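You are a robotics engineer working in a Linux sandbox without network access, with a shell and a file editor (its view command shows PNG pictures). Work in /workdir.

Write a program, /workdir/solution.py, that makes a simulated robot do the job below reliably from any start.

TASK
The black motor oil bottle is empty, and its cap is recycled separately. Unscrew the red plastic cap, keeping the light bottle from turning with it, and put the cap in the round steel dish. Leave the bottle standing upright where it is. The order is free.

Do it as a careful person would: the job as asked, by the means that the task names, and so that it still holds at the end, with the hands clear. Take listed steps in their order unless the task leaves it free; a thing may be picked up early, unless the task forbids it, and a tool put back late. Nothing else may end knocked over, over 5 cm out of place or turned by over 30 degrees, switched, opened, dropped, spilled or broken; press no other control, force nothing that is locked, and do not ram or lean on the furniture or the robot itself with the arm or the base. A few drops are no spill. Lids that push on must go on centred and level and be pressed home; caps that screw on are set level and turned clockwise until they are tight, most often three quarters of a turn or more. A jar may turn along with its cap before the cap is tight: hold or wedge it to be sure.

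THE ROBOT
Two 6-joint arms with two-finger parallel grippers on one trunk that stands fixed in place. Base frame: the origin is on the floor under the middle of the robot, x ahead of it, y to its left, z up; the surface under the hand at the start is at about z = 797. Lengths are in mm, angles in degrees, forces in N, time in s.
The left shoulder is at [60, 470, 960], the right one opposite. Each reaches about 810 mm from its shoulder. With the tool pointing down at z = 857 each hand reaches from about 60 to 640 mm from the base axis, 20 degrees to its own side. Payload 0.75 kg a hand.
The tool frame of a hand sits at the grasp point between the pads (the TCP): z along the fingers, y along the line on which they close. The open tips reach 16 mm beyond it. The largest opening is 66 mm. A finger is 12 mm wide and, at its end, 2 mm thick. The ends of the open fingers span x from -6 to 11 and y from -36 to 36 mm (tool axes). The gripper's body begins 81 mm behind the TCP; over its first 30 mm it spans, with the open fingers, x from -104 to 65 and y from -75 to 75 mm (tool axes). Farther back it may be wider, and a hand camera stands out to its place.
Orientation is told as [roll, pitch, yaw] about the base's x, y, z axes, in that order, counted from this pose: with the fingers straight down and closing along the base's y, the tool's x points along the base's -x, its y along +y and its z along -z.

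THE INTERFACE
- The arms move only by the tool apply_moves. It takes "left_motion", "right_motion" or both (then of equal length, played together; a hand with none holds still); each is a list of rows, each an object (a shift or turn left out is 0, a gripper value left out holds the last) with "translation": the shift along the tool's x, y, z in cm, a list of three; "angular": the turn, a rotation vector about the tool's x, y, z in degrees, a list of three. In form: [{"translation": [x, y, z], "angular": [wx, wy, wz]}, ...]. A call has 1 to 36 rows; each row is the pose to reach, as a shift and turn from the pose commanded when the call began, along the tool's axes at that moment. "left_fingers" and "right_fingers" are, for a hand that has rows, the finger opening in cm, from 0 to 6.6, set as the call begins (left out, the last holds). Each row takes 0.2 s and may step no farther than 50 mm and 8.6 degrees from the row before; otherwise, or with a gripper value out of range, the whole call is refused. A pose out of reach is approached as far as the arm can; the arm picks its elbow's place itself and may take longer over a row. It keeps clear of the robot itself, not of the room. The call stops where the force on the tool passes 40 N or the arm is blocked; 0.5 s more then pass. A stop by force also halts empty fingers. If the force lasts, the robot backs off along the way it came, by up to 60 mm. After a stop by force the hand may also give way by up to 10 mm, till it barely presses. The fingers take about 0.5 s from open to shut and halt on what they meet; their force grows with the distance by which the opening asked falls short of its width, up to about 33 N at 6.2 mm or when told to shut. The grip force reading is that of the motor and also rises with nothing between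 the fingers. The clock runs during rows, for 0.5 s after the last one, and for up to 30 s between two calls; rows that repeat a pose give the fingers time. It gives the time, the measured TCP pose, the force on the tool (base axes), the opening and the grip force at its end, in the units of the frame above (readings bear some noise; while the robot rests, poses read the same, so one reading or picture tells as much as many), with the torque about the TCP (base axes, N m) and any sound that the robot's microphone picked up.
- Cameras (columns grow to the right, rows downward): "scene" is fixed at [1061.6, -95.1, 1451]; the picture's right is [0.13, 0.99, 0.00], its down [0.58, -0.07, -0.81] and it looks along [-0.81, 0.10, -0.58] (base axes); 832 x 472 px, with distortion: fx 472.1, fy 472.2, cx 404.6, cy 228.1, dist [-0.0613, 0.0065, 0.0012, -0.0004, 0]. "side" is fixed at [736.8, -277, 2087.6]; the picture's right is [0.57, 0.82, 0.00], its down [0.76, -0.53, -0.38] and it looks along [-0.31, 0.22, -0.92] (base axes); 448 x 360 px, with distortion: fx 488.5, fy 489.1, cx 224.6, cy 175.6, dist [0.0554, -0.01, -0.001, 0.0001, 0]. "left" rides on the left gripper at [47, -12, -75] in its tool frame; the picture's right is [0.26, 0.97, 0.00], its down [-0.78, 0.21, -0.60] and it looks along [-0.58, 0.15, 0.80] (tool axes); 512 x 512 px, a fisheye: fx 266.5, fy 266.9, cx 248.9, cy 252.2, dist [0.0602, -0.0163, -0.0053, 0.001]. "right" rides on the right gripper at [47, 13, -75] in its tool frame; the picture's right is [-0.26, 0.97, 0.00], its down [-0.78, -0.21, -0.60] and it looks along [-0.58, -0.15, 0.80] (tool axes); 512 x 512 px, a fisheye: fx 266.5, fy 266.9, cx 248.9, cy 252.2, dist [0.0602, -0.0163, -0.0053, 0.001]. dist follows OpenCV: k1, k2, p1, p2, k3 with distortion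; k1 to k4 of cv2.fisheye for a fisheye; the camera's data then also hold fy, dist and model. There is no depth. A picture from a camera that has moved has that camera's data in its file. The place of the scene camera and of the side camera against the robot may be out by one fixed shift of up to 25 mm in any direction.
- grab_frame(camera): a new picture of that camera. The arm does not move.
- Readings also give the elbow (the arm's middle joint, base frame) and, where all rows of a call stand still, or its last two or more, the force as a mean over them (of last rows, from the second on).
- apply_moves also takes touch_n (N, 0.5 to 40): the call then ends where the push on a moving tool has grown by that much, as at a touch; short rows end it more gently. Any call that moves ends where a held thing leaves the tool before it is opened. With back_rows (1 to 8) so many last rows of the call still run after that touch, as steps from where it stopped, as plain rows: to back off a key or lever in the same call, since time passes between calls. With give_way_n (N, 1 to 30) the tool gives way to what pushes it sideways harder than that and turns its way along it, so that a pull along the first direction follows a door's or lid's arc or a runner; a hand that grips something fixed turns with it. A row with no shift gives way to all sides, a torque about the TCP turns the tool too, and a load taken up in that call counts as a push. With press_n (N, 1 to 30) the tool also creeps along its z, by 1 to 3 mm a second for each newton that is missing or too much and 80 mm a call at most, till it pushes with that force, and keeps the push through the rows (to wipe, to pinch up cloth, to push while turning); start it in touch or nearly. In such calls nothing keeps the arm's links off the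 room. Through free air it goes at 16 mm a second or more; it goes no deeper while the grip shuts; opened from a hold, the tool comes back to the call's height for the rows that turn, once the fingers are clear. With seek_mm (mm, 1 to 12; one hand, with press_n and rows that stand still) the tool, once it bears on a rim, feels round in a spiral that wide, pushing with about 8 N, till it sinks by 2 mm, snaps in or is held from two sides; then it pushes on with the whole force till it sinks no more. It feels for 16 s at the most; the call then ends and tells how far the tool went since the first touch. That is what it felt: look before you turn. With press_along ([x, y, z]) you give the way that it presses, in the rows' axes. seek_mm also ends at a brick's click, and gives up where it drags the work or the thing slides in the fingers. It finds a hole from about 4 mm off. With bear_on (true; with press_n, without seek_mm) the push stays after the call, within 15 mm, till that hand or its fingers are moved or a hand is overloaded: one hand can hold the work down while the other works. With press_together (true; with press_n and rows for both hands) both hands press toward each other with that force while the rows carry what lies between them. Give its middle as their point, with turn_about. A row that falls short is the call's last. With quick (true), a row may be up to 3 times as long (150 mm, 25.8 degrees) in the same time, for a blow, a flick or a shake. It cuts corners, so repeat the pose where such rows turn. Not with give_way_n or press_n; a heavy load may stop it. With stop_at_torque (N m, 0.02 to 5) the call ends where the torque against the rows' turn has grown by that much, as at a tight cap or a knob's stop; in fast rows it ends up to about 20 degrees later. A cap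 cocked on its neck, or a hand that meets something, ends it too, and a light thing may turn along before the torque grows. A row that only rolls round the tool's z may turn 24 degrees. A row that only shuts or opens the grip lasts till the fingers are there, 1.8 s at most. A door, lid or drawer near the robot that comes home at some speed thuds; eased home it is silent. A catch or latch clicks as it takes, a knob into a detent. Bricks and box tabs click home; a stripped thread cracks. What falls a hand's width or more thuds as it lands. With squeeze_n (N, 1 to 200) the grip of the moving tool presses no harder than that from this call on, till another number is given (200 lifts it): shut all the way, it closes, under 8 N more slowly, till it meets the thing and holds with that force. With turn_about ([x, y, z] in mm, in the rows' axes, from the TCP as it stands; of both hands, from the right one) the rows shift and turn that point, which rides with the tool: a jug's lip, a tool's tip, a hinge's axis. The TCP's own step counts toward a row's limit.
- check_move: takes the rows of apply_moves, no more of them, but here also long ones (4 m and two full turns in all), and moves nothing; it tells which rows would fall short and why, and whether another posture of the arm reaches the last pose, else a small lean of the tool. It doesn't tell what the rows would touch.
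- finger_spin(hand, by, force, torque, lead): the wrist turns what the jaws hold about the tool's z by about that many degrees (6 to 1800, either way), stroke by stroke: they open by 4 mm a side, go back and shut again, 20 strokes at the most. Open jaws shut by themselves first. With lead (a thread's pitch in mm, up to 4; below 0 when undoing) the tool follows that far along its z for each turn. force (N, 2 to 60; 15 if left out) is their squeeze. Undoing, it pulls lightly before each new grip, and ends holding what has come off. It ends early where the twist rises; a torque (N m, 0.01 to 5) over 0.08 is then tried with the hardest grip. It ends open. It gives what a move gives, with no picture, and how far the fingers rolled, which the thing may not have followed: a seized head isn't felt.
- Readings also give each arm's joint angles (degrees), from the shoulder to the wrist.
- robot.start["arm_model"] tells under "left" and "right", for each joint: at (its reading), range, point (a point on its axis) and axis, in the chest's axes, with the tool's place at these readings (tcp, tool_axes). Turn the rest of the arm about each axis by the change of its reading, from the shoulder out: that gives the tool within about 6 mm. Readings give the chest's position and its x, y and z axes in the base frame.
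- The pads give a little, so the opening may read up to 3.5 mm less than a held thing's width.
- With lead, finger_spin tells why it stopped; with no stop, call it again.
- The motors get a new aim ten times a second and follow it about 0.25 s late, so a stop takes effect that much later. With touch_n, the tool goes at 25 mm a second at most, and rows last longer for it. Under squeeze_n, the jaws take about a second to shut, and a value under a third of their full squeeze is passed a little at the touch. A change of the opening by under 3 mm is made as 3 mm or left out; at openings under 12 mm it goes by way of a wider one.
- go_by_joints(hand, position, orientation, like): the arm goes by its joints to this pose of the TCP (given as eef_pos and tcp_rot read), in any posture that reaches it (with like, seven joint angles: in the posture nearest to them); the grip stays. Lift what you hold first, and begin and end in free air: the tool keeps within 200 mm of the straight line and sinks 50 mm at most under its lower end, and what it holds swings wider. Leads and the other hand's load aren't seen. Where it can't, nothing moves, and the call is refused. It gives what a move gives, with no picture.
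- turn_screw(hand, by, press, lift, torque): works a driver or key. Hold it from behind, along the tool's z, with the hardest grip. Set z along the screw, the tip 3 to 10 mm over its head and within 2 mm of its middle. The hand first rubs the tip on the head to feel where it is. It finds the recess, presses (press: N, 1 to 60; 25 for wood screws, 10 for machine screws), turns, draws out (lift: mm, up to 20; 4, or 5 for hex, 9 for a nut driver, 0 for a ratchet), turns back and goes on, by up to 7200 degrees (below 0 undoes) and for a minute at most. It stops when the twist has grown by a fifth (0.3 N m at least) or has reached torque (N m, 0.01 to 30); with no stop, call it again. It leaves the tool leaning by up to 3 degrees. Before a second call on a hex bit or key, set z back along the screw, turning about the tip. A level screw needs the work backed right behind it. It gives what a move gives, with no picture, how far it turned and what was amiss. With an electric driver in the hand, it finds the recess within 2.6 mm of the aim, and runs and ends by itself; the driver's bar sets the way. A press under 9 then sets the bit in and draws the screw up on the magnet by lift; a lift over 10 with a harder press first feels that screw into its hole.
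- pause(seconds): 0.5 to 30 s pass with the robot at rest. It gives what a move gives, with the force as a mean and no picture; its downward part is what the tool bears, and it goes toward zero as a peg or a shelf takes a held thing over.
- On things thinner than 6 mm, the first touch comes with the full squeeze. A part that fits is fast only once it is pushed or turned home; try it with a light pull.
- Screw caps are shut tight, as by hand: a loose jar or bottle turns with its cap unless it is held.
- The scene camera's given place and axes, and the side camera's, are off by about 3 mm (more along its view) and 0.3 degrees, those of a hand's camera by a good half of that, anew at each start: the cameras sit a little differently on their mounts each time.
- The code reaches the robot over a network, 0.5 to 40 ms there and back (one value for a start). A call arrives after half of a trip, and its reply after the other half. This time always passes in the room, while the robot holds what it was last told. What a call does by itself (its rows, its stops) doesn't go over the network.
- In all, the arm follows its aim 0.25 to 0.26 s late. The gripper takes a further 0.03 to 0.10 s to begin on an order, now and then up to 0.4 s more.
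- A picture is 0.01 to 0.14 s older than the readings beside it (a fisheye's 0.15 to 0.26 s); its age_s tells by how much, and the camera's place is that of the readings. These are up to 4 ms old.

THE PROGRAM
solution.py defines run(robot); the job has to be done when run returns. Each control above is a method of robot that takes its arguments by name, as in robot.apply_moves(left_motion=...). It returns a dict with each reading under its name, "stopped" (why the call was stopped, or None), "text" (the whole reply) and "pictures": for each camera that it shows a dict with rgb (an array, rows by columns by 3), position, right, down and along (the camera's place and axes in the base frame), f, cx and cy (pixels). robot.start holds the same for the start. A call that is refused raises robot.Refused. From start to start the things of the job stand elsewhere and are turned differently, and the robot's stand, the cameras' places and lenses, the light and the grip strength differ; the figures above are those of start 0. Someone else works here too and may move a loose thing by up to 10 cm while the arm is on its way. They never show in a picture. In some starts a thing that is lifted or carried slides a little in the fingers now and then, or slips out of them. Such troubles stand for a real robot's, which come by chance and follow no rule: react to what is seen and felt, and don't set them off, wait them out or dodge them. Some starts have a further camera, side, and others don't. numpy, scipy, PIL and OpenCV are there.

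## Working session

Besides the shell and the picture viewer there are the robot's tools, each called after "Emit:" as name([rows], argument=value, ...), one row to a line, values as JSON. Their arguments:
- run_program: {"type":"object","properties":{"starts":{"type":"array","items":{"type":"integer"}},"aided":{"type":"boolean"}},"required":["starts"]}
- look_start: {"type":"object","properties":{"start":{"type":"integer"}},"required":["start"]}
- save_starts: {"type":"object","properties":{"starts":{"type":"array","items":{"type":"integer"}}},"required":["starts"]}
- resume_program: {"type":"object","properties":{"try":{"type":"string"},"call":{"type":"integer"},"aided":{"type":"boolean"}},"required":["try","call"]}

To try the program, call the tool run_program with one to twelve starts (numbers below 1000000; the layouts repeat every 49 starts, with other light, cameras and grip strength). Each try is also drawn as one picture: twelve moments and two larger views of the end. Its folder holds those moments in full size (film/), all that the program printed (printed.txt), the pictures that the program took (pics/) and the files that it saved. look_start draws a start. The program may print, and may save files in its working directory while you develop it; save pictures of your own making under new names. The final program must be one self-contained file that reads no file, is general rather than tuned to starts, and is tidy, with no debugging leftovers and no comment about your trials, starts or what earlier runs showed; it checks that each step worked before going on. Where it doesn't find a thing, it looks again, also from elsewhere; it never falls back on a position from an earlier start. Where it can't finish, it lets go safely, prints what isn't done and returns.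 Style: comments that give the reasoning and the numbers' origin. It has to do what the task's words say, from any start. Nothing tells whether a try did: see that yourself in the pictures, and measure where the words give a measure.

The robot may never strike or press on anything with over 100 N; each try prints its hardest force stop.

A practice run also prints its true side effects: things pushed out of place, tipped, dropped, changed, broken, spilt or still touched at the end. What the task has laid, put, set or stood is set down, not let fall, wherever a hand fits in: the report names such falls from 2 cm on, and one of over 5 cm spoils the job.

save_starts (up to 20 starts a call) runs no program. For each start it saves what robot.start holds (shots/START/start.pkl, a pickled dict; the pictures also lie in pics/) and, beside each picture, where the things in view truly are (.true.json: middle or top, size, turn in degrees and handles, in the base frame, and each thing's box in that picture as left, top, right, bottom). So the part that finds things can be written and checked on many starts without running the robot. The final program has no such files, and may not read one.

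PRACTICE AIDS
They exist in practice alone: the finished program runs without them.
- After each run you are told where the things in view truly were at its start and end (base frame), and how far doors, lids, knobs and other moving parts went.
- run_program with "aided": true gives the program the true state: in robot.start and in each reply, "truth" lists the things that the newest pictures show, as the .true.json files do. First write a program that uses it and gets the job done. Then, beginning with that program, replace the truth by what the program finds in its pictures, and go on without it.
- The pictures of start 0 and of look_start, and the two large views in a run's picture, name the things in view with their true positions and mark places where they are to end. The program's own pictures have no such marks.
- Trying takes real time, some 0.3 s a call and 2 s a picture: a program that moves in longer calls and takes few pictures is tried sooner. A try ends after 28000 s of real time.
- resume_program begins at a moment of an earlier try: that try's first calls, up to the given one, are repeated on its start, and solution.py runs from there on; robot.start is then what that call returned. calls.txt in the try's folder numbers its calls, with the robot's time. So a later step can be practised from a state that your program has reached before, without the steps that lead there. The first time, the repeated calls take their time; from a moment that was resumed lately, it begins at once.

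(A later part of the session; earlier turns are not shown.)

```bash
cd /workdir && cat src/c_find.py src/d_arm.py
```

```text
# ----------------------------------------------------------------------------------------
# Finding the things in one view
# ----------------------------------------------------------------------------------------

# A finger's sections, measured in the hand's pictures: tool z, x from, x to, thickness.
FINGER = np.array([(16, -6, 6, 3), (-10, -9, 11, 9), (-35, -15, 15, 22), (-62, -16, 17, 45)], float)


def hide_hand(view, pose, opening):
    """Masks the fingers, the gripper's body at the picture's foot and the lens's dark rim."""
    for side in (-1, 1):
        corners = np.array([(x, side * (opening / 2 + y), z) for z, x0, x1, thickness in FINGER
                            for x in (x0, x1) for y in (0, thickness)])
        for i in range(0, len(corners) - 4, 4):
            view.hide(pose[0] + corners[i:i + 8] @ pose[1].T)
    rows, columns = np.indices(view.free.shape)
    across, down = (columns - view.centre[0]) / view.focal[0], (rows - view.centre[1]) / view.focal[1]
    view.free[(down > 0.7) | (np.hypot(across, down) > 1.03)] = 0


def red_spots(view, z):
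    """Places at about height `z` where something red of the cap's size shows."""
    mask = ((view.redness > 0.14) & (view.free > 0)).astype(np.uint8)
    mask = cv2.morphologyEx(mask, cv2.MORPH_OPEN, np.ones((3, 3), np.uint8))
    count, _, stats, centres = cv2.connectedComponentsWithStats(mask)
    spots = []
    for i in range(1, count):
        ray = view.ray(centres[i])
        # The cap's mantle covers 880 mm2 and its top 1180 mm2; a flat lens enlarges aslant.
        shown = 880 * np.hypot(ray[0], ray[1]) + 1180 * abs(ray[2])
        slant = 1.0 if view.fisheye else (ray @ view.axes[2]) ** 3
        distance = view.focal[0] * np.sqrt(shown / (stats[i, cv2.CC_STAT_AREA] * slant))
        by_height = (z - view.eye[2]) / (ray[2] - 1e-9)
        # From near by the size tells the distance better than the height does.
        if view.fisheye and distance < 250 and abs(ray[2] * (distance - by_height)) < 60:
            spots.append(view.eye + distance * ray)
        elif 0.5 * distance < by_height < min(1.4 * distance, 2500):
            spots.append(view.eye + by_height * ray)
    return [spot for spot in spots if in_workspace(spot)]


WORKSPACE = np.array([(140.0, -640.0), (900.0, 640.0)])  # past the robot's stand, in arm's reach


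def in_workspace(point):
    return bool(np.all((WORKSPACE[0] < point[:2]) & (point[:2] < WORKSPACE[1])))


def fit_in(view, model, guess, turn_doubt):
    """A fit with the doubts that suit the camera: a hand's true tilt is known to some degrees
    only, while a fixed camera is level to 0.3 degrees but may be shifted by 25 mm."""
    if view.fisheye:
        return Fit(view, model, guess, (20, 20, 20, 3, 3, turn_doubt), (20, 12, 8, 5, 3, 3))
    return Fit(view, model, guess, (20, 20, 15, 0.3, 0.3, turn_doubt), (8, 5, 3, 2, 2))


def surest(fits):
    return max(filter(None, fits), key=lambda fit: fit.support, default=None)


def find_bottle(view, expected=None):
    """The fit of the bottle with its cap on, or None. A wrong place scores shares under 0.3."""
    def best(guesses):
        fits = [fit_in(view, SHUT_BOTTLE, guess, 15) for guess in guesses]
        fits = [fit for fit in fits if fit.cap_share > 0.45 and fit.share > 0.45]
        return max(fits, key=lambda fit: fit.share, default=None)

    spots = red_spots(view, CAP_Z)
    guesses = [(spot, about(2, yaw)) for spot in spots for yaw in range(0, 180, 30)]
    if expected is not None:
        # A spot tells the cap's direction better than its distance. A cap in front of something
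        # red makes no spot of its own, so the expected place and its sides are tried too.
        distance = length(expected[0] - view.eye)
        places = [view.eye + part * distance * unit(spot - view.eye) for part in (0.88, 1, 1.12)
                  for spot in spots if length(spot - expected[0]) < 150]
        places += [expected[0] + aside * view.axes[0] for aside in (0, -12, 12)]
        fit = best([(place, expected[1]) for place in places])
        if fit and fit.share > 0.6:
            return fit
        guesses += [fit.pose] if fit else []
    return best(guesses)


def find_loose_cap(view, expected=None):
    """The fit of a cap that lies on its face or on its side at the table's height, or None."""
    guesses = [(spot, np.eye(3)) for spot in red_spots(view, TABLE_Z + CAP_HALF_HEIGHT)]
    guesses += [(spot, about(2, yaw) @ about(1, 90)) for yaw in range(0, 180, 30)
                for spot in red_spots(view, TABLE_Z + CAP_RADIUS)]
    if expected is not None:
        guesses = [expected] + [guess for guess in guesses if length(guess[0] - expected[0]) < 80]
    fits = [fit_in(view, LOOSE_CAP, guess, 15) for guess in guesses]
    return max((fit for fit in fits if fit.share > 0.6), key=lambda fit: fit.share, default=None)


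def find_held_cap(view, tool, held):
    """The cap's pose in the tool's frame; it may have slid and tipped between the pads since it
    was at `held`. The cap is then masked, as it hides part of the room."""
    guess = tool[0] + tool[1] @ held[0], tool[1] @ held[1]
    fit = Fit(view, LOOSE_CAP, guess, (6, 1.5, 6, 2, 12, 2), (30, 20, 12, 8, 5, 3), tool[1])
    place, rotation = fit.pose if fit.share > 0.7 else guess
    view.hide(place + CAP.points.reshape(-1, 3) @ rotation.T)
    return seen_from(tool, (place, rotation))


MAP_STEP = 3.0


def top_view(view, channel, z):
    """The workspace at height `z` as a map (rows along x, columns along y), the cells of it
    that the view sees, and the cells' places."""
    places = np.stack(np.meshgrid(*(np.arange(low - 90, high + 90, MAP_STEP) for low, high
                                    in WORKSPACE.T), [z], indexing="ij"), axis=-1)[:, :, 0]
    pixels = view.project(places)
    return view.sample(channel, pixels), view.sees(pixels), places


def circle_votes(view, z, radius):
    """For each cell of the map: how much of a circle round it gets brighter outwards."""
    grey, seen, places = top_view(view, view.grey, z)
    slope = np.array(np.gradient(np.log(cv2.GaussianBlur(grey, (0, 0), 1) + 15)))
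    slope *= cv2.erode(seen.astype(np.uint8), np.ones((7, 7))) / np.hypot(np.hypot(*slope), 0.05)
    reach = int(radius / MAP_STEP) + 4
    offsets = np.mgrid[-reach:reach + 1, -reach:reach + 1] * MAP_STEP
    distance = np.hypot(*offsets) + 1e-9
    ring = np.exp(-0.5 * ((distance - radius) / 4) ** 2)
    return sum(cv2.filter2D(slope[i], -1, ring * offsets[i] / distance / ring.sum())
               for i in range(2)), places


def find_dish(view, near=None):
    """The fit of the dish, within 170 mm of `near` if that is given, or None."""
    rim, places = circle_votes(view, DISH_FLOOR_Z + DISH_DEPTH, DISH_RADIUS)
    votes = rim - circle_votes(view, DISH_FLOOR_Z, FLOOR_RADIUS)[0]
    if near is not None:
        votes[length(places[..., :2] - near[:2]) > 170] = 0
    peaks = np.argwhere((votes == cv2.dilate(votes, np.ones((9, 9)))) & (votes > 0.15))
    peaks = sorted(map(tuple, peaks), key=lambda cell: -votes[cell])[:3]
    guesses = [at_height(places[cell], DISH_FLOOR_Z) for cell in peaks]
    if near is not None:
        # From near by, part of the dish may be out of the picture, which draws the peak aside.
        guesses = [guess + step for guess in guesses + [near]
                   for step in [0, *12 * heading(np.arange(0, 360, 60))]]
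    fits = [fit_in(view, dish_edges, (guess, np.eye(3)), 0.1) for guess in guesses]
    return surest(fit for fit in fits if fit.share > 0.5 and fit.support > 30)


def shows_table(view, places, dish):
    """Where the view shows the colour of the table, as sampled on a ring round the dish."""
    def colours(points):
        pixels = view.project(points.reshape(1, -1, 3))
        return np.log(view.sample(view.rgb, pixels).reshape(-1, 3) + 10), view.sees(pixels)[0]

    ring, seen = colours(at_height(dish, TABLE_Z) + 130 * heading(np.arange(0, 360, 4.0)))
    if seen.sum() < 15:
        return np.zeros(places.shape[:-1], bool)
    ring = ring[seen]
    table = np.median(ring[ring.mean(axis=1) >= np.median(ring.mean(axis=1))], axis=0)
    colour, seen = colours(places)
    # Shade darkens the table by up to a third, but hardly changes its hue.
    change = colour - table
    like = seen & (np.abs(change.mean(axis=1)) < 0.4) & (np.ptp(change, axis=1) < 0.09)
    return like.reshape(places.shape[:-1])


# ----------------------------------------------------------------------------------------
# One arm
# ----------------------------------------------------------------------------------------

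# Link lengths and the upper arm's crank angle, worked out from robot.start["arm_model"].
UPPER_ARM, FOREARM, HAND, CRANK = 305.9, 300.0, 199.7, 11.31
# The joints' ranges less 5 degrees. The elbow (third) is kept bent: under about 30 degrees
# the joints' friction alone reads as 40 N at the tool and stops the arm.
JOINT_LOW = np.array([-170, -99, 36, -170, -100, -170])
JOINT_HIGH = np.array([170, 65, 173, 170, 121, 170])
OPEN = 66.0

# Balls (x, y, z, radius) that cover the hand, from the sizes given for it and its pictures.
# A finger's y counts outwards from its pad.
FINGER_BALLS = np.array([(0, 2, 9, 7), (1, 4, -10, 10), (0, 11, -35, 16), (0, 22, -62, 22)], float)
BODY_BALLS = np.array([(0, -52, -98, 26), (0, 52, -98, 26), (0, 0, -100, 32), (-42, 0, -110, 32),
                       (-76, 0, -102, 36), (44, 0, -92, 25), (0, 0, -150, 42)], float)
FINGER_COUNT = 2 * len(FINGER_BALLS)
LINK_RADIUS = 45.0


class Arm:
    """Kinematics and moves of one arm. Joint vectors hold the six joints that move; the
    third of the seven readings is always zero."""

    def __init__(self, robot, side, readings):
        self.robot, self.side, self.readings = robot, side, readings
        self.sign = -1.0 if side == "left" else 1.0  # the left arm's twisting joints count back
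        self.shoulder = np.array([60.0, -470.0 * self.sign, 960.0])
        self.play = np.zeros(6)  # which way each joint last rubbed, from -1 to 1
        self.goal = self.pose  # where the last move was to end
        self.sent = self.tool(self.joints + self.lead(self.joints))  # the command in force

    @property
    def pose(self):
        angles = self.readings[f"{self.side}_tcp_rot"]
        return (np.array(self.readings[f"{self.side}_eef_pos"], float),
                Rotation.from_euler("xyz", angles, degrees=True).as_matrix() @ TOOL_DOWN)

    @property
    def joints(self):
        return np.delete(np.array(self.readings[f"{self.side}_joint angles"], float), 2)

    @property
    def opening(self):
        return self.readings[f"{self.side}_gripper_width"]

    def chain(self, joints):
        """Elbow, wrist and the tool's rotation."""
        q = np.moveaxis(joints, -1, 0)
        swing = about(2, self.sign * q[0])
        forearm = swing @ about(1, q[1] + q[2])
        elbow = self.shoulder + UPPER_ARM * (swing @ about(1, q[1] + CRANK))[..., 2]
        rotation = forearm @ about(2, self.sign * q[3]) @ about(1, q[4]) @ about(2, self.sign * q[5])
        return elbow, elbow + FOREARM * forearm[..., 2], rotation

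    def tool(self, joints):
        _, wrist, rotation = self.chain(joints)
        return wrist + HAND * rotation[..., 2], rotation

    def solve(self, pose, bend):
        """The joints for a pose, with the wrist bent this way (1 or -1). A pose out of reach
        gives a straight elbow, which is outside the limits."""
        def angle(cosine):
            return np.degrees(np.arccos(np.clip(cosine, -1, 1)))

        wrist = pose[0] - HAND * pose[1][..., 2] - self.shoulder
        a, b, d = UPPER_ARM, FOREARM, length(wrist)
        upper = angle(wrist[..., 2] / d) - angle((a * a + d * d - b * b) / (2 * a * d))
        fore = upper + 180 - angle((a * a + b * b - d * d) / (2 * a * b))
        swing = azimuth_of(wrist)
        rest = about(1, -fore) @ about(2, -swing) @ pose[1]
        return np.stack([self.sign * swing, upper - CRANK, fore - upper + CRANK,
                         self.sign * azimuth_of(bend * rest[..., 2]), bend * angle(rest[..., 2, 2]),
                         self.sign * azimuth_of(bend * rest[..., 2, :] * (-1, 1, 0))], axis=-1)

    def balls(self, joints, opening):
        """Middles and radii of balls that cover fingers (these come first), hand and links."""
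        elbow, wrist, rotation = self.chain(joints)
        finger = FINGER_BALLS + (0, opening / 2, 0, 0)
        hand = np.concatenate([finger, finger * (1, -1, 1, 1), BODY_BALLS])
        middles = wrist[..., None, :] + (hand[:, :3] + HAND * UP) @ np.swapaxes(rotation, -1, -2)
        links = [elbow + part * (wrist - elbow) for part in np.linspace(0, 1, 6)]
        return (np.concatenate([middles, np.stack(links, axis=-2)], axis=-2),
                np.append(hand[:, 3], [LINK_RADIUS] * len(links)))

    def lead(self, joints):
        """How far the command has to lie beyond these joints for the soft arm to rest at
        them: its sag under its own weight plus its friction, both fitted to the readings of
        free moves. `load` is the weight's lever about the shoulder, 1 at about 400 mm."""
        upper, fore = np.sin(np.radians([joints[1] + CRANK, joints[1] + joints[2]]))
        hand = self.tool(joints)[1][:, 2] @ heading(self.sign * joints[0])
        load = (UPPER_ARM * upper + 210 * fore + 60 * hand) / 400
        sag = np.array([0, -1.47 * load, -0.4 * fore, 0, -0.05, 0])
        return sag + self.play * (0.12, 0.38 + 0.75 * abs(load), 0.36, 0.15, 0.2, 0.13)

    def command_for(self, start, end):
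        """The command that takes the joints from `start` to `end`. Friction has turned round
        once a joint has moved by some tenths of a degree."""
        self.play = np.clip(self.play + (end - start) / 0.2, -1, 1)
        return self.tool(end + self.lead(end))

    def call(self, control, **arguments):
        try:
            reply = getattr(self.robot, control)(**arguments)
        except self.robot.Refused as refusal:
            raise Trouble(f"a move of the {self.side} arm was refused: {refusal}") from None
        self.readings.update(reply)
        return reply["stopped"]

    def settle(self, stopped, touching):
        """Rows count from a command that the readings do not tell. In free air, and after a
        stop, it follows from where the arm rests; that also takes up what `lead` missed."""
        joints = self.joints
        if stopped:
            self.play, self.goal = np.zeros(6), self.pose
            self.sent = self.tool(joints + self.lead(joints))
        elif not touching and abs(joints[4]) > 5:
            sent = self.solve(self.sent, np.sign(joints[4]))
            trust = np.array([0.7, 0.7, 0.7, 0.4, 0.4, 0.4])  # the wrist's friction scatters more
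            self.sent = self.tool(sent + trust * wrap(joints + self.lead(joints) - sent))

    def follow(self, poses, touching=False):
        """Goes through these poses, one to a row; gives why the call stopped, or None."""
        joints, rows = self.joints, []
        position, rotation = self.sent
        for pose in poses:
            start, joints = joints, self.solve(pose, np.sign(joints[4]) or 1.0)
            command = self.command_for(start, joints)
            rows.append({"translation": ((command[0] - position) @ rotation / 10).tolist(),
                         "angular": turn_of(rotation.T @ command[1]).tolist()})
        stopped = self.call("apply_moves", **{f"{self.side}_motion": rows + rows[-1:]})
        self.goal, self.sent = poses[-1], command
        self.settle(stopped, touching)
        return stopped

    def line(self, pose, step=12.0, touching=False):
        """A straight move of `step` mm, and 4 degrees at most, to a row."""
        steps = max(length(pose[0] - self.goal[0]) / step, length(turn_of(pose[1] @ self.goal[1].T)) / 4)
        parts = np.linspace(0, 1, min(int(steps) + 2, 35))[1:]
        return self.follow([between(self.goal, pose, part) for part in parts], touching)

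    def reach(self, pose, step=12.0):
        """A straight move through free air that has to arrive."""
        stopped = self.line(pose, step)
        if not stopped and length(self.pose[0] - pose[0]) > 2.5:
            stopped = self.line(pose, step)
        self.check_arrival(stopped, 10)

    def jump(self, joints):
        """A move by the joints through free air that has to arrive."""
        position, rotation = self.command_for(self.joints, joints)
        angles = Rotation.from_matrix(rotation @ TOOL_DOWN).as_euler("xyz", degrees=True)
        stopped = self.call("go_by_joints", hand=self.side, position=position.tolist(),
                            orientation=angles.tolist(), like=np.insert(joints, 2, 0).tolist())
        self.goal, self.sent = self.tool(joints), (position, rotation)
        self.settle(stopped, False)
        self.check_arrival(stopped, 25)

    def check_arrival(self, stopped, tolerance):
        short = length(self.pose[0] - self.goal[0])
        if stopped or short > tolerance:
            self.settle(True, False)
            raise Trouble(f"the {self.side} arm did not arrive ({stopped or f'{short:.0f} mm short'})")

    def fingers(self, opening):
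        """Opens or shuts. 30 N holds against the twist of a cap that was shut by hand."""
        self.call("apply_moves", squeeze_n=30, **{f"{self.side}_fingers": opening / 10,
                                                  f"{self.side}_motion": [{"translation": [0, 0, 0]}] * 5})

    def view(self):
        """The hand's picture is up to 0.26 s older than the readings, so the arm rests first."""
        self.call("pause", seconds=0.5)
        view = View(self.robot.grab_frame(camera=self.side)["pictures"][self.side])
        hide_hand(view, self.pose, self.opening)
        return view
```

```bash
cd /workdir && cat src/e_plan.py
```

```text
# ----------------------------------------------------------------------------------------
# Grips, and planning round the things
# ----------------------------------------------------------------------------------------

def column(value):
    return np.asarray(value, float)[..., None]


def first(items):
    """The first of the items, if there is any, to loop over."""
    return itertools.islice(items, 1)


def bottle_grip(place, azimuth, lean, below, back=0.0):
    """The tool's pose on the bottle whose cap is at `place`, `back` mm before it gets there.
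    The pads lie on the flat faces, 28 mm short of the axis and `below` the cap."""
    rotation = aim(azimuth, lean)
    return (place - column(below) * UP - 28 * heading(azimuth) - column(back) * rotation[..., 2],
            rotation)


def cap_grip(place, azimuth, lean, back=0.0):
    """The same for the cap. The TCP stays a little high and short, so that the fingertips
    end about level with the cap's lower edge."""
    rotation = aim(azimuth, lean)
    return place + 2 * UP - (2 + column(back)) * rotation[..., 2], rotation


def tip_depth(lean):
    """How far the fingertips (16 mm beyond the TCP, 11 mm to its side) lie under the TCP."""
    return 16 * np.cos(np.radians(lean)) + 11 * np.sin(np.radians(lean))


def table_grip(foot, azimuth, lean):
    """The pose on a cap that rests at `foot`: the last 16 mm of the pads take it, with the
    fingertips 2 mm clear of the table."""
    reach = 8 * np.sin(np.radians(lean)) * heading(azimuth)
    return foot + (tip_depth(lean) + 2) * UP - reach, aim(azimuth, lean)


def look_at(target, azimuth, lean, distance):
    """A pose whose camera, 47 mm beside the tool's axis, has `target` clear of the fingers."""
    rotation = aim(azimuth, lean)
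    return target - column(distance) * rotation[..., 2] - 47 * rotation[..., 0], rotation


def combinations(*choices):
    """All combinations of the choices, as one column for each."""
    return np.array(list(itertools.product(*choices)), float).T[..., None]


# Gaps to keep from [table, robot's stand, bottle, dish, other arm]; ANY allows a touch. The
# tools that lie about are up to 45 mm tall, and the hand is up to 10 mm from where it reads.
ANY = -1000
TRAVEL_GAPS = np.array([70, 25, 30, 30, 30])
GAPS_TO_HOLD = [ANY, 15, ANY, 12, 20], [30, 15, ANY, 12, 20]  # for the fingers, for the rest
GAPS_TO_TURN = [ANY, 15, ANY, 12, 18], [45, 15, 10, 12, 18]
GAPS_AT_TABLE = [ANY, 15, 25, 2, 25], [8, 15, 25, 2, 25]
GAPS_TO_LOOK = [70, 25, 15, 30, 30], [70, 25, 15, 30, 30]

# Each hand before its own shoulder, pointing down, 110 mm over the cap's height.
PARKED = np.array([15.0, -25.0, 100.0, 0.0, 100.0, 0.0])
STAND_OFF = 72.0  # open fingers end 20 mm short of the bottle here
CAP_LIFT = 40.0  # the cap is 22 mm deep
BEST_LEAN = 40.0  # of a hand on the cap: it reaches far, and still fits into the dish


class Room:
    """What is known of the things' places, and ways for the arms that keep clear of them."""

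    def __init__(self, arms):
        self.arms = arms
        self.bottle = None  # (middle of the shut cap, azimuth of the long side)
        self.doubt = 0.0  # how far the bottle may be from there
        self.dish = None  # middle of its floor
        self.views = []  # of the fixed cameras, with the arms parked
        self.setbacks = 0

    def other(self, arm):
        return self.arms[arm is self.arms[0]]

    def ranked(self, options):
        """Options by their cost, which comes first in each. After a setback the order is
        loosened, so that the next try does not go the very same way."""
        costs = np.array([option[0] for option in options])
        costs += min(10 * self.setbacks, 40) * np.random.default_rng(self.setbacks).random(len(costs))
        return [options[i] for i in np.argsort(costs)]

    def gaps(self, arm, joints, opening, shift=0.0, other=None):
        """The gaps from each of the arm's balls to the five obstacles, with the bottle moved
        by `shift` and the other arm at the joints `other` if these are given."""
        middles, radii = arm.balls(joints, opening)
        z = middles[..., 2]
        # The stand's top plate and the arm's own foot, measured in the scene pictures.
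        stand = np.minimum(box_distance(middles, (-100, 0, 745), (250, 605, 100)),
                           box_distance(middles, arm.shoulder - 50 * UP, (55, 55, 85)))
        if self.bottle is None:
            bottle = z - (CAP_Z + CAP_HALF_HEIGHT)
        else:
            local = (middles - self.bottle[0] - shift) @ about(2, self.bottle[1])
            steps = (58.5, 27.5, -56), (46, 24, -40), (30, 22, -24), (20, 20, 11)
            bottle = np.min([box_distance(local, (0, 0, top - 115), (a, b, 115))
                             for a, b, top in steps], axis=0) - self.doubt
        dish = np.full(z.shape, np.inf)
        if self.dish is not None:
            dish = np.hypot(length(middles[..., :2] - self.dish[:2]) - DISH_RADIUS,
                            np.maximum(z - DISH_FLOOR_Z - DISH_DEPTH, 0))
        second = self.other(arm)
        others, other_radii = second.balls(second.joints if other is None else other, OPEN)
        apart = (length(middles[..., None, :] - others) - other_radii).min(axis=-1)
        return np.stack([z - TABLE_Z, stand, bottle, dish, apart], axis=-1) - radii[:, None]

    def ways(self, arm, paths, costs, needs, opening=OPEN, **situation):
        """Of these paths (poses in an array of paths by moments), those that the arm can
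        follow with the gaps `needs`, best first, as (cost, index, joints along the path)."""
        found = []
        for bend in (1.0, -1.0):
            joints = arm.solve(paths, bend)
            inside = np.minimum(joints - JOINT_LOW, JOINT_HIGH - joints).min(axis=1)
            # A straight wrist would have to whirl, and a stretched arm feels and places badly.
            straightest = np.abs(joints[..., 4]).min(axis=1)
            whirl = np.abs(np.diff(joints, axis=1)).max(axis=(1, 2), initial=0)
            cost = (np.ravel(costs) + 0.25 * np.maximum(58 - joints[..., 2].min(axis=1), 0) ** 2
                    + 2 * np.maximum(25 - straightest, 0) + 2 * np.maximum(10 - inside, 0).sum(axis=1)
                    + 0.05 * np.abs(joints[:, 0] - arm.joints).sum(axis=1))
            possible = (inside.min(axis=1) > 0) & (straightest > 10) & (whirl < 45)
            found += [(cost[i], i, joints[i]) for i in np.flatnonzero(possible)]
        for cost, index, joints in self.ranked(found):
            gaps = self.gaps(arm, joints, opening, **situation)
            if (gaps[:, :FINGER_COUNT] > needs[0]).all() and (gaps[:, FINGER_COUNT:] > needs[1]).all():
                yield cost, index, joints

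    def route(self, arm, goal):
        """The shortest clear run of straight joint moves to `goal`, found among detours with
        the arm swung, raised and folded. Near its ends, which may lie close to something, the
        gaps need only grow by a quarter of the way gone."""
        start = arm.joints
        detours = np.zeros((125, 6))
        detours[:, :3] = list(itertools.product((0, -12, 12, -30, 30), (0, -8, -18, -32, -50),
                                                (0, -15, 15, -35, 35)))
        middle = (start + goal) / 2
        corners = np.array([[start, first + detour, second + detour, goal] for detour in detours
                            for first, second in ((middle, middle), (start, goal), (start, start),
                                                  (goal, goal))])
        inner = corners[:, 1:3]
        corners = corners[((inner > JOINT_LOW - 3) & (inner < JOINT_HIGH + 3)).all(axis=(1, 2))]
        joints = np.concatenate([np.linspace(corners[:, i], corners[:, i + 1], 24, axis=1)
                                 for i in range(3)], axis=1)
        tips = arm.tool(joints)[0]
        gone = np.cumsum(length(np.diff(tips, axis=1, prepend=tips[:, :1])), axis=1)
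        for i in np.argsort(gone[:, -1], kind="stable"):
            gaps = self.gaps(arm, joints[i], arm.opening).min(axis=1)
            near_ends = np.minimum(gaps[0] + column(gone[i]) / 4, gaps[-1] + column(gone[i, -1] - gone[i]) / 4)
            if (gaps > np.minimum(TRAVEL_GAPS, near_ends) - 4).all():
                return corners[i]
        raise Trouble(f"there is no clear way for the {arm.side} arm")

    def travel(self, arm, goal):
        """Follows a route in pieces short enough that the robot adds no detour of its own."""
        corners = self.route(arm, goal)
        turns = np.diff(corners, axis=0)
        if np.allclose(turns[0], turns[2]) and not turns[1].any():
            corners = corners[[0, 3]]
        for start, end in zip(corners, corners[1:]):
            pieces = np.ceil(np.max(np.abs(end - start) / (45, 45, 45, 90, 60, 90)) - 0.02)
            for joints in np.linspace(start, end, int(pieces) + 1)[1:]:
                arm.jump(joints)

    def park(self, arm):
        if np.abs(arm.joints - PARKED).max() > 3:
            self.travel(arm, PARKED)

    def bare(self, places):
        """Which of these places a fixed camera has shown as bare table."""
        places = places * (1, 1, 0) + TABLE_Z * UP
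        shown = [shows_table(view, places, self.dish) for view in self.views]
        return np.any(shown, axis=0) & (length(places - self.dish) > DISH_RADIUS + 10)

    def holds(self, arm, shift):
        """Ways to take the bottle from either narrow side and carry it by `shift`. Half way up
        the hand clears the dish; held lower and flatter, the other hand can pass over it."""
        place, yaw = self.bottle
        azimuth, lean, below = combinations((yaw, yaw + 180), (75, 62, 87), (104, 118))
        back, carried = np.array([(STAND_OFF, STAND_OFF / 2, 0, 0, 0), (0, 0, 0, 0.5, 1)])
        paths = bottle_grip(place + column(carried) * shift, azimuth + 0 * back, lean, below, back)
        costs = np.abs(lean - 75) + 0.7 * (below - 104)
        for cost, i, joints in self.ways(arm, paths, costs, GAPS_TO_HOLD, other=PARKED):
            yield cost, (azimuth[i, 0], lean[i, 0], below[i, 0]), joints

    def strokes(self, arm, shift, holder_joints):
        """Ways to come in at a stroke's end, swing to its start and back, and lift the cap.
        Long strokes save regrips."""
        place = self.bottle[0] + shift
        middle, sweep, lean = combinations(azimuth_of(place - arm.shoulder) + np.arange(-75, 76, 15),
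                                           (75, 55, 40), (BEST_LEAN, 30, 48, 56, 66))
        part = np.array([0.5, 0.5, 0.25, 0, -0.25, -0.5, -0.25, 0, 0.25, 0.5, 0.5])
        back, up = np.zeros((2, len(part)))
        back[0], up[-1] = STAND_OFF, CAP_LIFT
        paths = cap_grip(place + column(up) * UP, middle + part * sweep, lean, back)
        costs = 0.8 * np.abs(lean - BEST_LEAN) + 0.5 * (75 - sweep)
        for cost, i, joints in self.ways(arm, paths, costs, GAPS_TO_TURN, shift=shift, other=holder_joints):
            yield cost, (middle[i, 0] + sweep[i, 0] * np.array([-0.5, 0.5]), lean[i, 0]), joints

    def landings(self, arm, places, costs, lean_held, square_to=None, **situation):
        """Ways to come down on one of `places` (the cap's middle) from a look at it. A cap set
        down less than 25 degrees off the lean at which it was taken rocks flat by itself."""
        index, turned, lean = combinations(range(len(places)), (0, -20, 20, -40, 40), np.arange(10, 71, 6))
        place = places[index.astype(int)]
        azimuth = azimuth_of(place - arm.shoulder) + turned
        paths = cap_grip(place + column(LANDING) * descent(azimuth), azimuth + 0 * LANDING, lean)
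        tilt = np.abs(lean - lean_held)
        costs = costs[index.astype(int)] + 0.1 * np.abs(turned) + 0.5 * tilt + 3 * np.maximum(tilt - 20, 0)
        if square_to is not None:
            costs = costs + 2 * np.abs(wrap(azimuth - square_to, 90))
        for cost, i, joints in self.ways(arm, paths, costs, GAPS_AT_TABLE, 54.0, **situation):
            yield cost, (place[i, 0], azimuth[i, 0], lean[i, 0]), joints

    def dish_landings(self, arm, lean_held, **situation):
        """A far dish is reached on its near side, where its rim may stop the slanted hand a few
        millimetres above the floor."""
        nearer, higher = combinations((0, 10, 20, 30), (0, 5, 10, 15))
        places = (self.dish + (CAP_HALF_HEIGHT + higher) * UP
                  - nearer * heading(azimuth_of(self.dish - arm.shoulder)))
        return self.landings(arm, places, np.ravel(0.5 * nearer + 5 * higher), lean_held, **situation)

    def dish_costs(self, arm, lean_held):
        """What it costs for this hand to put the cap in the dish, and to hand it over for that."""
        own, other = (next(self.dish_landings(hand, lean, other=PARKED), [np.inf])[0]
                      for hand, lean in ((arm, lean_held), (self.other(arm), BEST_LEAN)))
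        return own, other + 70

    def handover_landings(self, arm, lean_held):
        """Bare table, 70 mm round, on which the other hand will reach the cap with ease."""
        x, y = combinations(np.arange(250, 650, 25), np.arange(-300, 301, 25))
        places = np.hstack([x, y, 0 * x + TABLE_Z + CAP_HALF_HEIGHT])
        disc = np.concatenate([radius * heading(np.arange(0, 360, 20)) for radius in (15, 35, 55, 70)])
        bare = self.bare(places[:, None] + disc).mean(axis=1)
        costs = (600 * (1 - bare) + 0.5 * np.maximum(length(places - self.other(arm).shoulder) - 620, 0)
                 + 0.5 * np.maximum(length(places - arm.shoulder) - 640, 0)
                 + 0.5 * np.maximum(190 - length((places - self.bottle[0])[:, :2]), 0))
        best = [i for i in np.argsort(costs)[:25] if bare[i] > 0.9]
        return self.landings(arm, places[best], costs[best], lean_held) if best else iter(())

    def shifts(self, capper):
        """Short ways over bare table that bring the bottle nearer to the capper, with costs."""
        place, yaw = self.bottle
        x, y = combinations(np.linspace(-70, 70, 9), np.linspace(-40, 40, 5))
        foot = np.hstack([x, y, 0 * x]) @ about(2, yaw).T
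        for distance, turned in itertools.product(np.arange(20, 181, 20), (0, -25, 25, -50, 50)):
            shift = distance * heading(azimuth_of(capper.shoulder - place) + turned)
            swept = np.concatenate([foot + part * shift for part in (0.5, 1)])
            new = box_distance(swept @ about(2, yaw), 0, (85, 55, 1)) > 0  # not under the bottle now
            bare = self.bare(place + swept[new]).mean() if new.any() else 1.0
            if bare > 0.6:
                yield 120 + 0.4 * distance + 200 * (1 - bare), shift

    def plan(self):
        """Who holds the bottle and who turns the cap. Best is that the hand that reaches the
        dish turns it; next, that the cap is handed over by way of the table; only where the
        arms cannot both reach the bottle is it drawn nearer, and put back afterwards."""
        plans = []
        for shifting in (False, True):
            for capper in self.arms:
                holder = self.other(capper)
                delivery = min(*self.dish_costs(capper, BEST_LEAN), 500)
                for extra, shift in self.shifts(capper) if shifting else [(0, np.zeros(3))]:
                    for hold_cost, hold, joints in self.holds(holder, shift):
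                        for cost, stroke, way in first(self.strokes(capper, shift, joints[-1])):
                            plans.append(Plan(delivery + extra + hold_cost + cost, holder, hold, joints[0],
                                              shift, capper, stroke, way[0]))
            if any(shifting or plan.cost < 170 for plan in plans):
                return self.ranked(plans)[0]
        return None


Plan = namedtuple("Plan", "cost holder hold hold_joints shift capper stroke stroke_joints")
LANDING = np.array([115.0, 60.0, 30.0, 0.0])  # heights from which a hand comes down to the table


def descent(azimuth):
    """The way back up from the table, per mm of height. It leans back by 20 degrees, which
    keeps the landing place in the camera's sight."""
    return UP - 0.36 * heading(azimuth)
```

```bash
cd /workdir && cat src/f_job.py
```

```text
# ----------------------------------------------------------------------------------------
# The job
# ----------------------------------------------------------------------------------------

class Sighting(namedtuple("Sighting", "place yaw skew")):
    """A thing as one hand finds it. The hand truly points some degrees off its reading;
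    `skew` turns the read direction into the true one. It shows in how far an upright thing
    seems to lean, and holds for the present posture only."""

    @classmethod
    def of(cls, fit, arm):
        tcp, (place, rotation) = arm.pose[0], fit.pose
        skew = turn(np.degrees(np.cross(rotation[:, 2], UP)))
        return cls(tcp + skew @ (place - tcp), azimuth_of(skew @ rotation[:, 0]), skew)

    def seeming(self, arm):
        """The pose in which the thing should show to this hand's camera."""
        tcp = arm.pose[0]
        return tcp + (self.place - tcp) @ self.skew, self.skew.T @ about(2, self.yaw)

    def as_read(self, pose):
        """What the readings have to be for the hand to be truly in this pose."""
        return pose[0], self.skew.T @ pose[1]


# A free cap in a hand: the arm, its lean at the grip, and the cap's pose in the tool's frame.
Carried = namedtuple("Carried", "arm lean held")
# Postures from which the hand's camera overlooks the table, well above the bottle.
LOOKOUTS = [np.array([swing, 0.0, 70.0, 0.0, 95.0, 0.0]) for swing in (58, 30, 78)]
ON_BOTTLE, ON_TABLE, IN_DISH = "on the bottle", "on the table", "in the dish"


class Job:
    def __init__(self, robot):
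        self.robot = robot
        readings = dict(robot.start)
        self.arms = [Arm(robot, side, readings) for side in ("left", "right")]
        self.room = Room(self.arms)
        self.cameras = [name for name in ("scene", "side") if name in robot.start["pictures"]]
        self.hold = None  # (arm, where it took the bottle, its sighting) while the bottle is held
        self.carried = None  # while the free cap is held
        self.ways_out = {}  # for a hand that is in among the things: a place to back out to
        self.cap_was_off = False
        self.loose_cap = None
        self.bottle_stands = True

    # -- Looking -------------------------------------------------------------------------

    def fixed_views(self):
        return [View(self.robot.grab_frame(camera=name)["pictures"][name]) for name in self.cameras]

    def glance(self, views):
        """Notes the things that these views show; gives where the cap is, or None."""
        dishes = [find_dish(view) for view in views]
        if surest(dishes):
            self.room.dish = at_height(surest(dishes).pose[0], DISH_FLOOR_Z)
        if self.carried:
            return None
        bottle = surest(map(find_bottle, views))
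        if bottle:
            self.room.bottle = at_height(bottle.pose[0], CAP_Z), azimuth_of(bottle.pose[1][:, 0])
            self.room.doubt = 25.0  # the fixed cameras' shift
            return ON_BOTTLE
        if not self.cap_was_off:
            return None
        # Dish and cap are compared within one view, so that the camera's error drops out.
        for view, dish in zip(views, dishes):
            spots = red_spots(view, dish.pose[0][2] + CAP_HALF_HEIGHT) if dish else []
            if any(length((spot - dish.pose[0])[:2]) < FLOOR_RADIUS for spot in spots):
                return IN_DISH
        self.loose_cap = max(filter(None, map(find_loose_cap, views)), key=lambda fit: fit.share, default=None)
        return ON_TABLE if self.loose_cap else None

    def look_round(self):
        """Finds the dish and, unless it is in a hand, the cap: first with the fixed cameras,
        then also with each hand's camera from several places."""
        self.room.dish = None
        self.room.views = self.fixed_views()
        found = self.glance(self.room.views)
        for posture, arm in itertools.product(LOOKOUTS, reversed(self.arms)):
            if self.room.dish is not None and (found or self.carried):
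                break
            if not (self.carried and arm is self.carried.arm):
                self.room.travel(arm, posture)
                found = self.glance(self.fixed_views() + [arm.view()]) or found
                self.room.park(arm)
        if self.room.dish is None or not (found or self.carried):
            raise Trouble(f"the {'dish' if self.room.dish is None else 'cap'} is not to be seen")
        return found

    def sight_bottle(self, arm, expected):
        """Looks at the shut bottle with this hand. A hand's readings are off by up to 25 mm from
        one posture to another; what goes well beyond that means that the bottle was moved."""
        fit = find_bottle(arm.view(), expected.seeming(arm))
        if fit is None:
            raise Trouble(f"the {arm.side} hand does not see the bottle")
        seen = Sighting.of(fit, arm)
        seen = seen._replace(yaw=expected.yaw + wrap(seen.yaw - expected.yaw, 180))
        if not self.hold:
            self.room.bottle, self.room.doubt = (at_height(seen.place, CAP_Z), seen.yaw), 0.0
        if length(seen.place - expected.place) > (60 if self.hold else 45):
            raise Trouble("the bottle is not where it was")
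        return seen

    # -- Holding the bottle --------------------------------------------------------------

    def survey(self, arm, azimuth):
        """A close look, with the whole hand above the cap's height in case the bottle has been
        moved, and from about the side on which the hand will then come down."""
        place, yaw = self.room.bottle
        turned, lean = combinations(np.arange(-180, 180, 20), (50, 38, 26))
        paths = look_at(place - 97 * UP, azimuth + turned, lean, 122 / np.cos(np.radians(lean)))
        costs = 0.5 * np.abs(turned) + (50 - lean)
        for _, _, joints in itertools.islice(self.room.ways(arm, paths, costs, GAPS_TO_LOOK), 0, 9, 4):
            self.room.travel(arm, joints[0])
            try:
                return self.sight_bottle(arm, Sighting(place, yaw, np.eye(3)))
            except Trouble as trouble:
                print(f"Looking again: {trouble}.")
                if self.room.bottle[0] is not place:
                    break
        raise Trouble("the bottle has to be found anew")

    def choose_plan(self):
        """Plans from the fixed cameras, then again after a close look by the hand that is to
        hold, since what the arms can reach turns on a centimetre or two."""
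        plan, surveyor = self.room.plan(), None
        for _ in range(2):
            nearest = min(self.arms, key=lambda arm: length(self.room.bottle[0] - arm.shoulder))
            arm = plan.holder if plan else nearest
            if arm is surveyor:
                break
            if surveyor:
                self.room.park(surveyor)
            self.survey(arm, plan.hold[0] if plan else azimuth_of(self.room.bottle[0] - arm.shoulder))
            plan, surveyor = self.room.plan(), arm
        if plan is None:
            raise Trouble("the arms cannot both reach the bottle as it stands")
        self.room.park(plan.capper)
        return plan

    def take_bottle(self, plan):
        arm, (azimuth, lean, below) = plan.holder, plan.hold
        self.room.travel(arm, plan.hold_joints)
        self.ways_out[arm] = arm.goal[0]
        seen = Sighting(self.room.bottle[0], azimuth, np.eye(3))

        def grip(back):
            return seen.as_read(bottle_grip(seen.place, seen.yaw, lean, below, back))

        # The fingers have 5 mm to spare on either side. They are lined up 40 mm before the
        # grip, at the bottle's rounded edge, and only then go in.
        for _ in range(5):
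            seen = self.sight_bottle(arm, seen)
            if abs(seen.yaw - azimuth) > 15:
                raise Trouble("the bottle has been turned")
            self.ways_out[arm] = grip(STAND_OFF)[0]
            off = (grip(40)[0] - arm.pose[0]) @ arm.pose[1]
            if abs(off[1]) < 2 and length(off) < 6 and length(turn_of(grip(0)[1] @ arm.pose[1].T)) < 3:
                break
            if abs(off[1]) > 7:
                arm.reach(grip(STAND_OFF))
            else:
                arm.reach(grip(40), 8)
        else:
            raise Trouble("the fingers do not line up with the bottle")
        arm.reach(grip(0), 6)
        self.hold = arm, arm.goal, seen
        arm.fingers(0)
        self.check_hold()
        if plan.shift.any():
            self.move_bottle(arm.goal[0] + plan.shift)
            self.check_hold()

    def check_hold(self):
        """The pads read 55 mm on the flat faces; more means that the bottle is askew in them."""
        opening = self.hold[0].opening
        if not 50 < opening < 59:
            raise Trouble(f"the bottle is not held squarely (opening {opening:.0f} mm)")

    def move_bottle(self, position):
        """Carries the held bottle, just clear of the table, till the TCP is at `position`."""
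        arm, (taken_at, rotation), seen = self.hold
        for target, step in ((arm.goal[0] + 8 * UP, 3), (position + 8 * UP, 7), (position, 2)):
            arm.check_arrival(arm.line((target, rotation), step, touching=True), 12)
        self.room.bottle = at_height(seen.place + position - taken_at, CAP_Z), seen.yaw

    def release_bottle(self):
        arm, (position, rotation), seen = self.hold
        try:
            if length(arm.goal[0] - position) > 10 and 45 < arm.opening < 64:
                self.move_bottle(position)
            # The pulls on the cap may have left it hanging a little, so it is seated first.
            arm.line((arm.goal[0] - 2 * UP, rotation), 2, touching=True)
        finally:
            self.hold = None
            arm.fingers(OPEN)
            self.ways_out[arm] += arm.goal[0] - position
        self.back_out(arm)
        expected = seen._replace(place=at_height(self.room.bottle[0], seen.place[2]))
        fit = fit_in(arm.view(), OPEN_BOTTLE, expected.seeming(arm), 5)
        self.bottle_stands = fit.share > 0.4

    # -- Unscrewing ----------------------------------------------------------------------

    def unscrew(self, plan):
        arm, ((begin, last), lean) = plan.capper, plan.stroke
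        self.room.travel(arm, plan.stroke_joints)
        self.ways_out[arm] = arm.goal[0]
        end = self.sight_bottle(arm, Sighting(*self.room.bottle, np.eye(3)))
        arm.reach(end.as_read(cap_grip(end.place, last, lean, 30)))
        end = self.sight_bottle(arm, end)
        arm.reach(end.as_read(cap_grip(end.place, last, lean)), 8)
        self.ways_out[arm] = arm.goal[0] + CAP_LIFT * UP

        def arc():
            """Anticlockwise from above, 5 degrees to a row. The hand's error changes along
            the way, so it is blended between the sightings at the two ends."""
            parts = np.linspace(0, 1, int((last - begin) / 5) + 1)
            return [between(*(seen.as_read(cap_grip(seen.place, azimuth, lean)) for seen in (start, end)), part)
                    for part, azimuth in zip(parts, begin + parts * (last - begin))]

        start = None
        for _ in range(int(1440 / (last - begin))):  # no cap's thread is longer than four turns
            end = self.sight_bottle(arm, end)
            start = start or end
            arm.check_arrival(arm.follow(arc()[::-1]), 10)
            start = self.sight_bottle(arm, start)
            arm.reach(arc()[0])
            arm.fingers(0)
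            if not self.has_cap(arm):
                raise Trouble(f"the fingers missed the cap (opening {arm.opening:.0f} mm)")
            stopped = arm.follow(arc()[1:], touching=True)
            # A free cap would fall from opened fingers, so the pull comes before all else.
            if self.comes_off(arm, plan.holder):
                held = seen_from(cap_grip(np.zeros(3), 0, lean), (np.zeros(3), np.eye(3)))
                self.carried, self.cap_was_off = Carried(arm, lean, held), True
                self.back_out(arm)
                return
            arm.fingers(OPEN)
            self.check_hold()
            if stopped:
                raise Trouble(f"a stroke was stopped ({stopped})")
        raise Trouble("the cap turns but does not come off")

    @staticmethod
    def has_cap(arm):
        """The pads read 38 mm across the cap, and 21 mm from face to face."""
        return 17 < arm.opening < 46

    def comes_off(self, arm, holder):
        """A light pull; the arms give 1 mm to a newton. While the thread holds, both hands
        rise alike. A free cap lets them part by most of the pull."""
        position, rotation = arm.goal
        apart = arm.pose[0][2] - holder.pose[0][2]
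        for pull, least in ((13, 5), (24, 15)):
            arm.line((position + pull * UP, rotation), 4, touching=True)
            if arm.pose[0][2] - holder.pose[0][2] - apart < least:
                arm.line((position, rotation), 6, touching=True)
                return False
        self.check_hold()
        return True

    # -- Carrying the cap ----------------------------------------------------------------

    def pick_up(self):
        """Takes the cap from the table, with the hand that has the easier way on to the dish."""
        lying = self.loose_cap.pose
        on_side = abs(lying[1][2, 2]) < 0.7
        half_height = CAP_RADIUS if on_side else CAP_HALF_HEIGHT
        square_to = azimuth_of(lying[1][:, 2]) if on_side else None
        place = at_height(lying[0], TABLE_Z + half_height)
        ways = [(cost + min(*self.room.dish_costs(arm, grip[2]), 500), arm, grip, joints)
                for arm in self.arms for cost, grip, joints
                in first(self.room.landings(arm, place[None], np.zeros(1), BEST_LEAN, square_to))]
        if not ways:
            raise Trouble("the cap lies where no hand can take it")
        _, arm, (_, azimuth, lean), joints = min(ways, key=lambda way: way[0])
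        self.room.travel(arm, joints[0])
        self.ways_out[arm] = arm.goal[0]
        for height in (55, 20, 0):
            fit = find_loose_cap(arm.view(), lying)
            if fit is None or length(fit.pose[0] - lying[0]) > 45:
                raise Trouble("the cap is not where it lay")
            lying = fit.pose
            seen = Sighting(lying[0], 0, np.eye(3)) if on_side else Sighting.of(fit, arm)
            foot = at_height(seen.place, np.clip(seen.place[2] - half_height, TABLE_Z - 15, TABLE_Z + 25))
            pose = seen.as_read(table_grip(foot + height * descent(azimuth), azimuth, lean))
            arm.check_arrival(arm.line(pose, 8 if height else 3, touching=not height), 10)
        # Fingers that bear on the table do not shut, so a lag is given back first.
        lag = arm.pose[0][2] - pose[0][2]
        if lag > 2:
            arm.line((pose[0] + lag * UP, pose[1]), touching=True)
        arm.fingers(0)
        if not self.has_cap(arm):
            raise Trouble("the fingers missed the cap")
        self.carried = Carried(arm, lean, seen_from(arm.pose, lying))
        self.back_out(arm)

    def hover(self, landings):
        """Brings the cap over the best of these landings; gives that, and the hand's view."""
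        arm, lean_held, held = self.carried
        way = next(landings(arm, lean_held), None)
        if way is None and self.hold:
            holder = self.hold[0]
            self.release_bottle()
            self.room.park(holder)
            return self.hover(landings)
        if way is None:
            raise Trouble("there is no clear way to set the cap down")
        self.room.travel(arm, way[2][0])
        view = arm.view()
        self.carried = Carried(arm, lean_held, find_held_cap(view, arm.pose, held))
        return way[1], view

    def deliver(self):
        """Sets the held cap in the dish, or else on the table for the other hand."""
        arm = self.carried.arm
        own, handed_over = self.room.dish_costs(arm, self.carried.lean)
        if min(own, handed_over) == np.inf:
            raise Trouble("no hand reaches into the dish")
        if handed_over < own:
            return self.set_down(*self.hover(self.room.handover_landings)[0])
        # The landing is planned anew until the dish is found about where the plan had it.
        for tolerance in (8, 12, 16, 20):
            (place, azimuth, lean), view = self.hover(self.room.dish_landings)
            fit = find_dish(view, self.room.dish)
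            if fit:
                seen = Sighting.of(fit, arm).place
            elif fit := surest(map(find_dish, self.fixed_views())):
                seen = at_height(fit.pose[0], DISH_FLOOR_Z)  # coarser, but there are 40 mm to spare
            else:
                raise Trouble("the dish is not to be seen")
            change = seen - self.room.dish
            self.room.dish = at_height(seen, DISH_FLOOR_Z)
            if length(change[:2]) < tolerance:
                return self.set_down(place + np.clip(change, -20, 20), azimuth, lean)
        raise Trouble("the dish does not stay in one place")

    def set_down(self, place, azimuth, lean):
        """Lowers the cap on `place` till the soft arm lags behind its command: that is the touch."""
        arm, _, held = self.carried
        rotation, way_up = aim(azimuth, lean), descent(azimuth)
        offset, level = rotation @ held[0], min(abs((rotation @ held[1])[2, 2]), 1)
        cap_depth = CAP_HALF_HEIGHT * level + CAP_RADIUS * np.sqrt(1 - level**2) - offset[2]
        position = at_height(place - offset, place[2] - CAP_HALF_HEIGHT + max(cap_depth, tip_depth(lean)))
        self.ways_out[arm] = position + LANDING[0] * way_up
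        arm.reach((position + 22 * way_up, rotation))
        for height in range(6, -16, -3):
            stopped = arm.line((position + height * UP, rotation), 4, touching=True)
            if height == 6:
                free_lag = min(arm.pose[0][2] - arm.goal[0][2], 2)
            if stopped or arm.pose[0][2] - arm.goal[0][2] - free_lag > 2.5:
                break
        if not self.has_cap(arm):
            raise Trouble("the cap has slipped out")
        if arm.pose[0][2] > position[2] + 15:
            raise Trouble("the hand met something on its way down")
        self.carried = None
        arm.fingers(54)
        self.back_out(arm)

    # -- The whole -----------------------------------------------------------------------

    def back_out(self, arm):
        if arm in self.ways_out:
            arm.check_arrival(arm.line((self.ways_out.pop(arm), arm.goal[1]), 8), 15)

    def withdraw(self):
        """Lets go of all but the free cap and parks both hands, the holding one last."""
        for arm in sorted(self.arms, key=lambda arm: bool(self.hold) and arm is self.hold[0]):
            if self.hold and arm is self.hold[0]:
                self.release_bottle()
            if self.carried and arm is self.carried.arm:
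                arm.fingers(0)
                if not self.has_cap(arm):
                    print("The cap has slipped out of the fingers.")
                    self.carried = None
            empty = not (self.carried and arm is self.carried.arm)
            if empty and arm.opening < 50:
                arm.fingers(OPEN)
            self.back_out(arm)
            self.room.park(arm)
            if empty and arm.opening < OPEN - 3:
                arm.fingers(OPEN)

    def round_of_work(self):
        """From parked arms and a fresh look to the cap's next resting place. True when done."""
        self.withdraw()
        where = self.look_round()
        if where == IN_DISH:
            return True
        if not self.carried and where == ON_BOTTLE:
            plan = self.choose_plan()
            self.take_bottle(plan)
            self.unscrew(plan)
        elif not self.carried:
            self.pick_up()
        self.deliver()
        return False

    def give_up(self):
        """Sets a cap that is still held on the bare table, and takes the hands away."""
        try:
            if self.carried and self.room.dish is not None:
                self.set_down(*self.hover(self.room.handover_landings)[0])
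            self.withdraw()
        except Trouble as trouble:
            print(f"The hands could not be taken clear: {trouble}.")


def run(robot):
    job = Job(robot)
    # Two rounds do it, three with a handover; the rest are for things moved or slipped.
    for _ in range(10):
        try:
            if job.round_of_work():
                print("The cap lies in the dish." if job.bottle_stands else
                      "The cap lies in the dish, but the bottle was not seen standing in its place.")
                return
        except Trouble as trouble:
            print(f"Starting afresh: {trouble}.")
            job.room.setbacks += 1
            job.glance(job.fixed_views())  # the way back has to clear a bottle that was moved
    job.give_up()
    print("Not done: the cap is " + ("off the bottle but not in the dish." if job.cap_was_off
                                     else "still on the bottle."))
```

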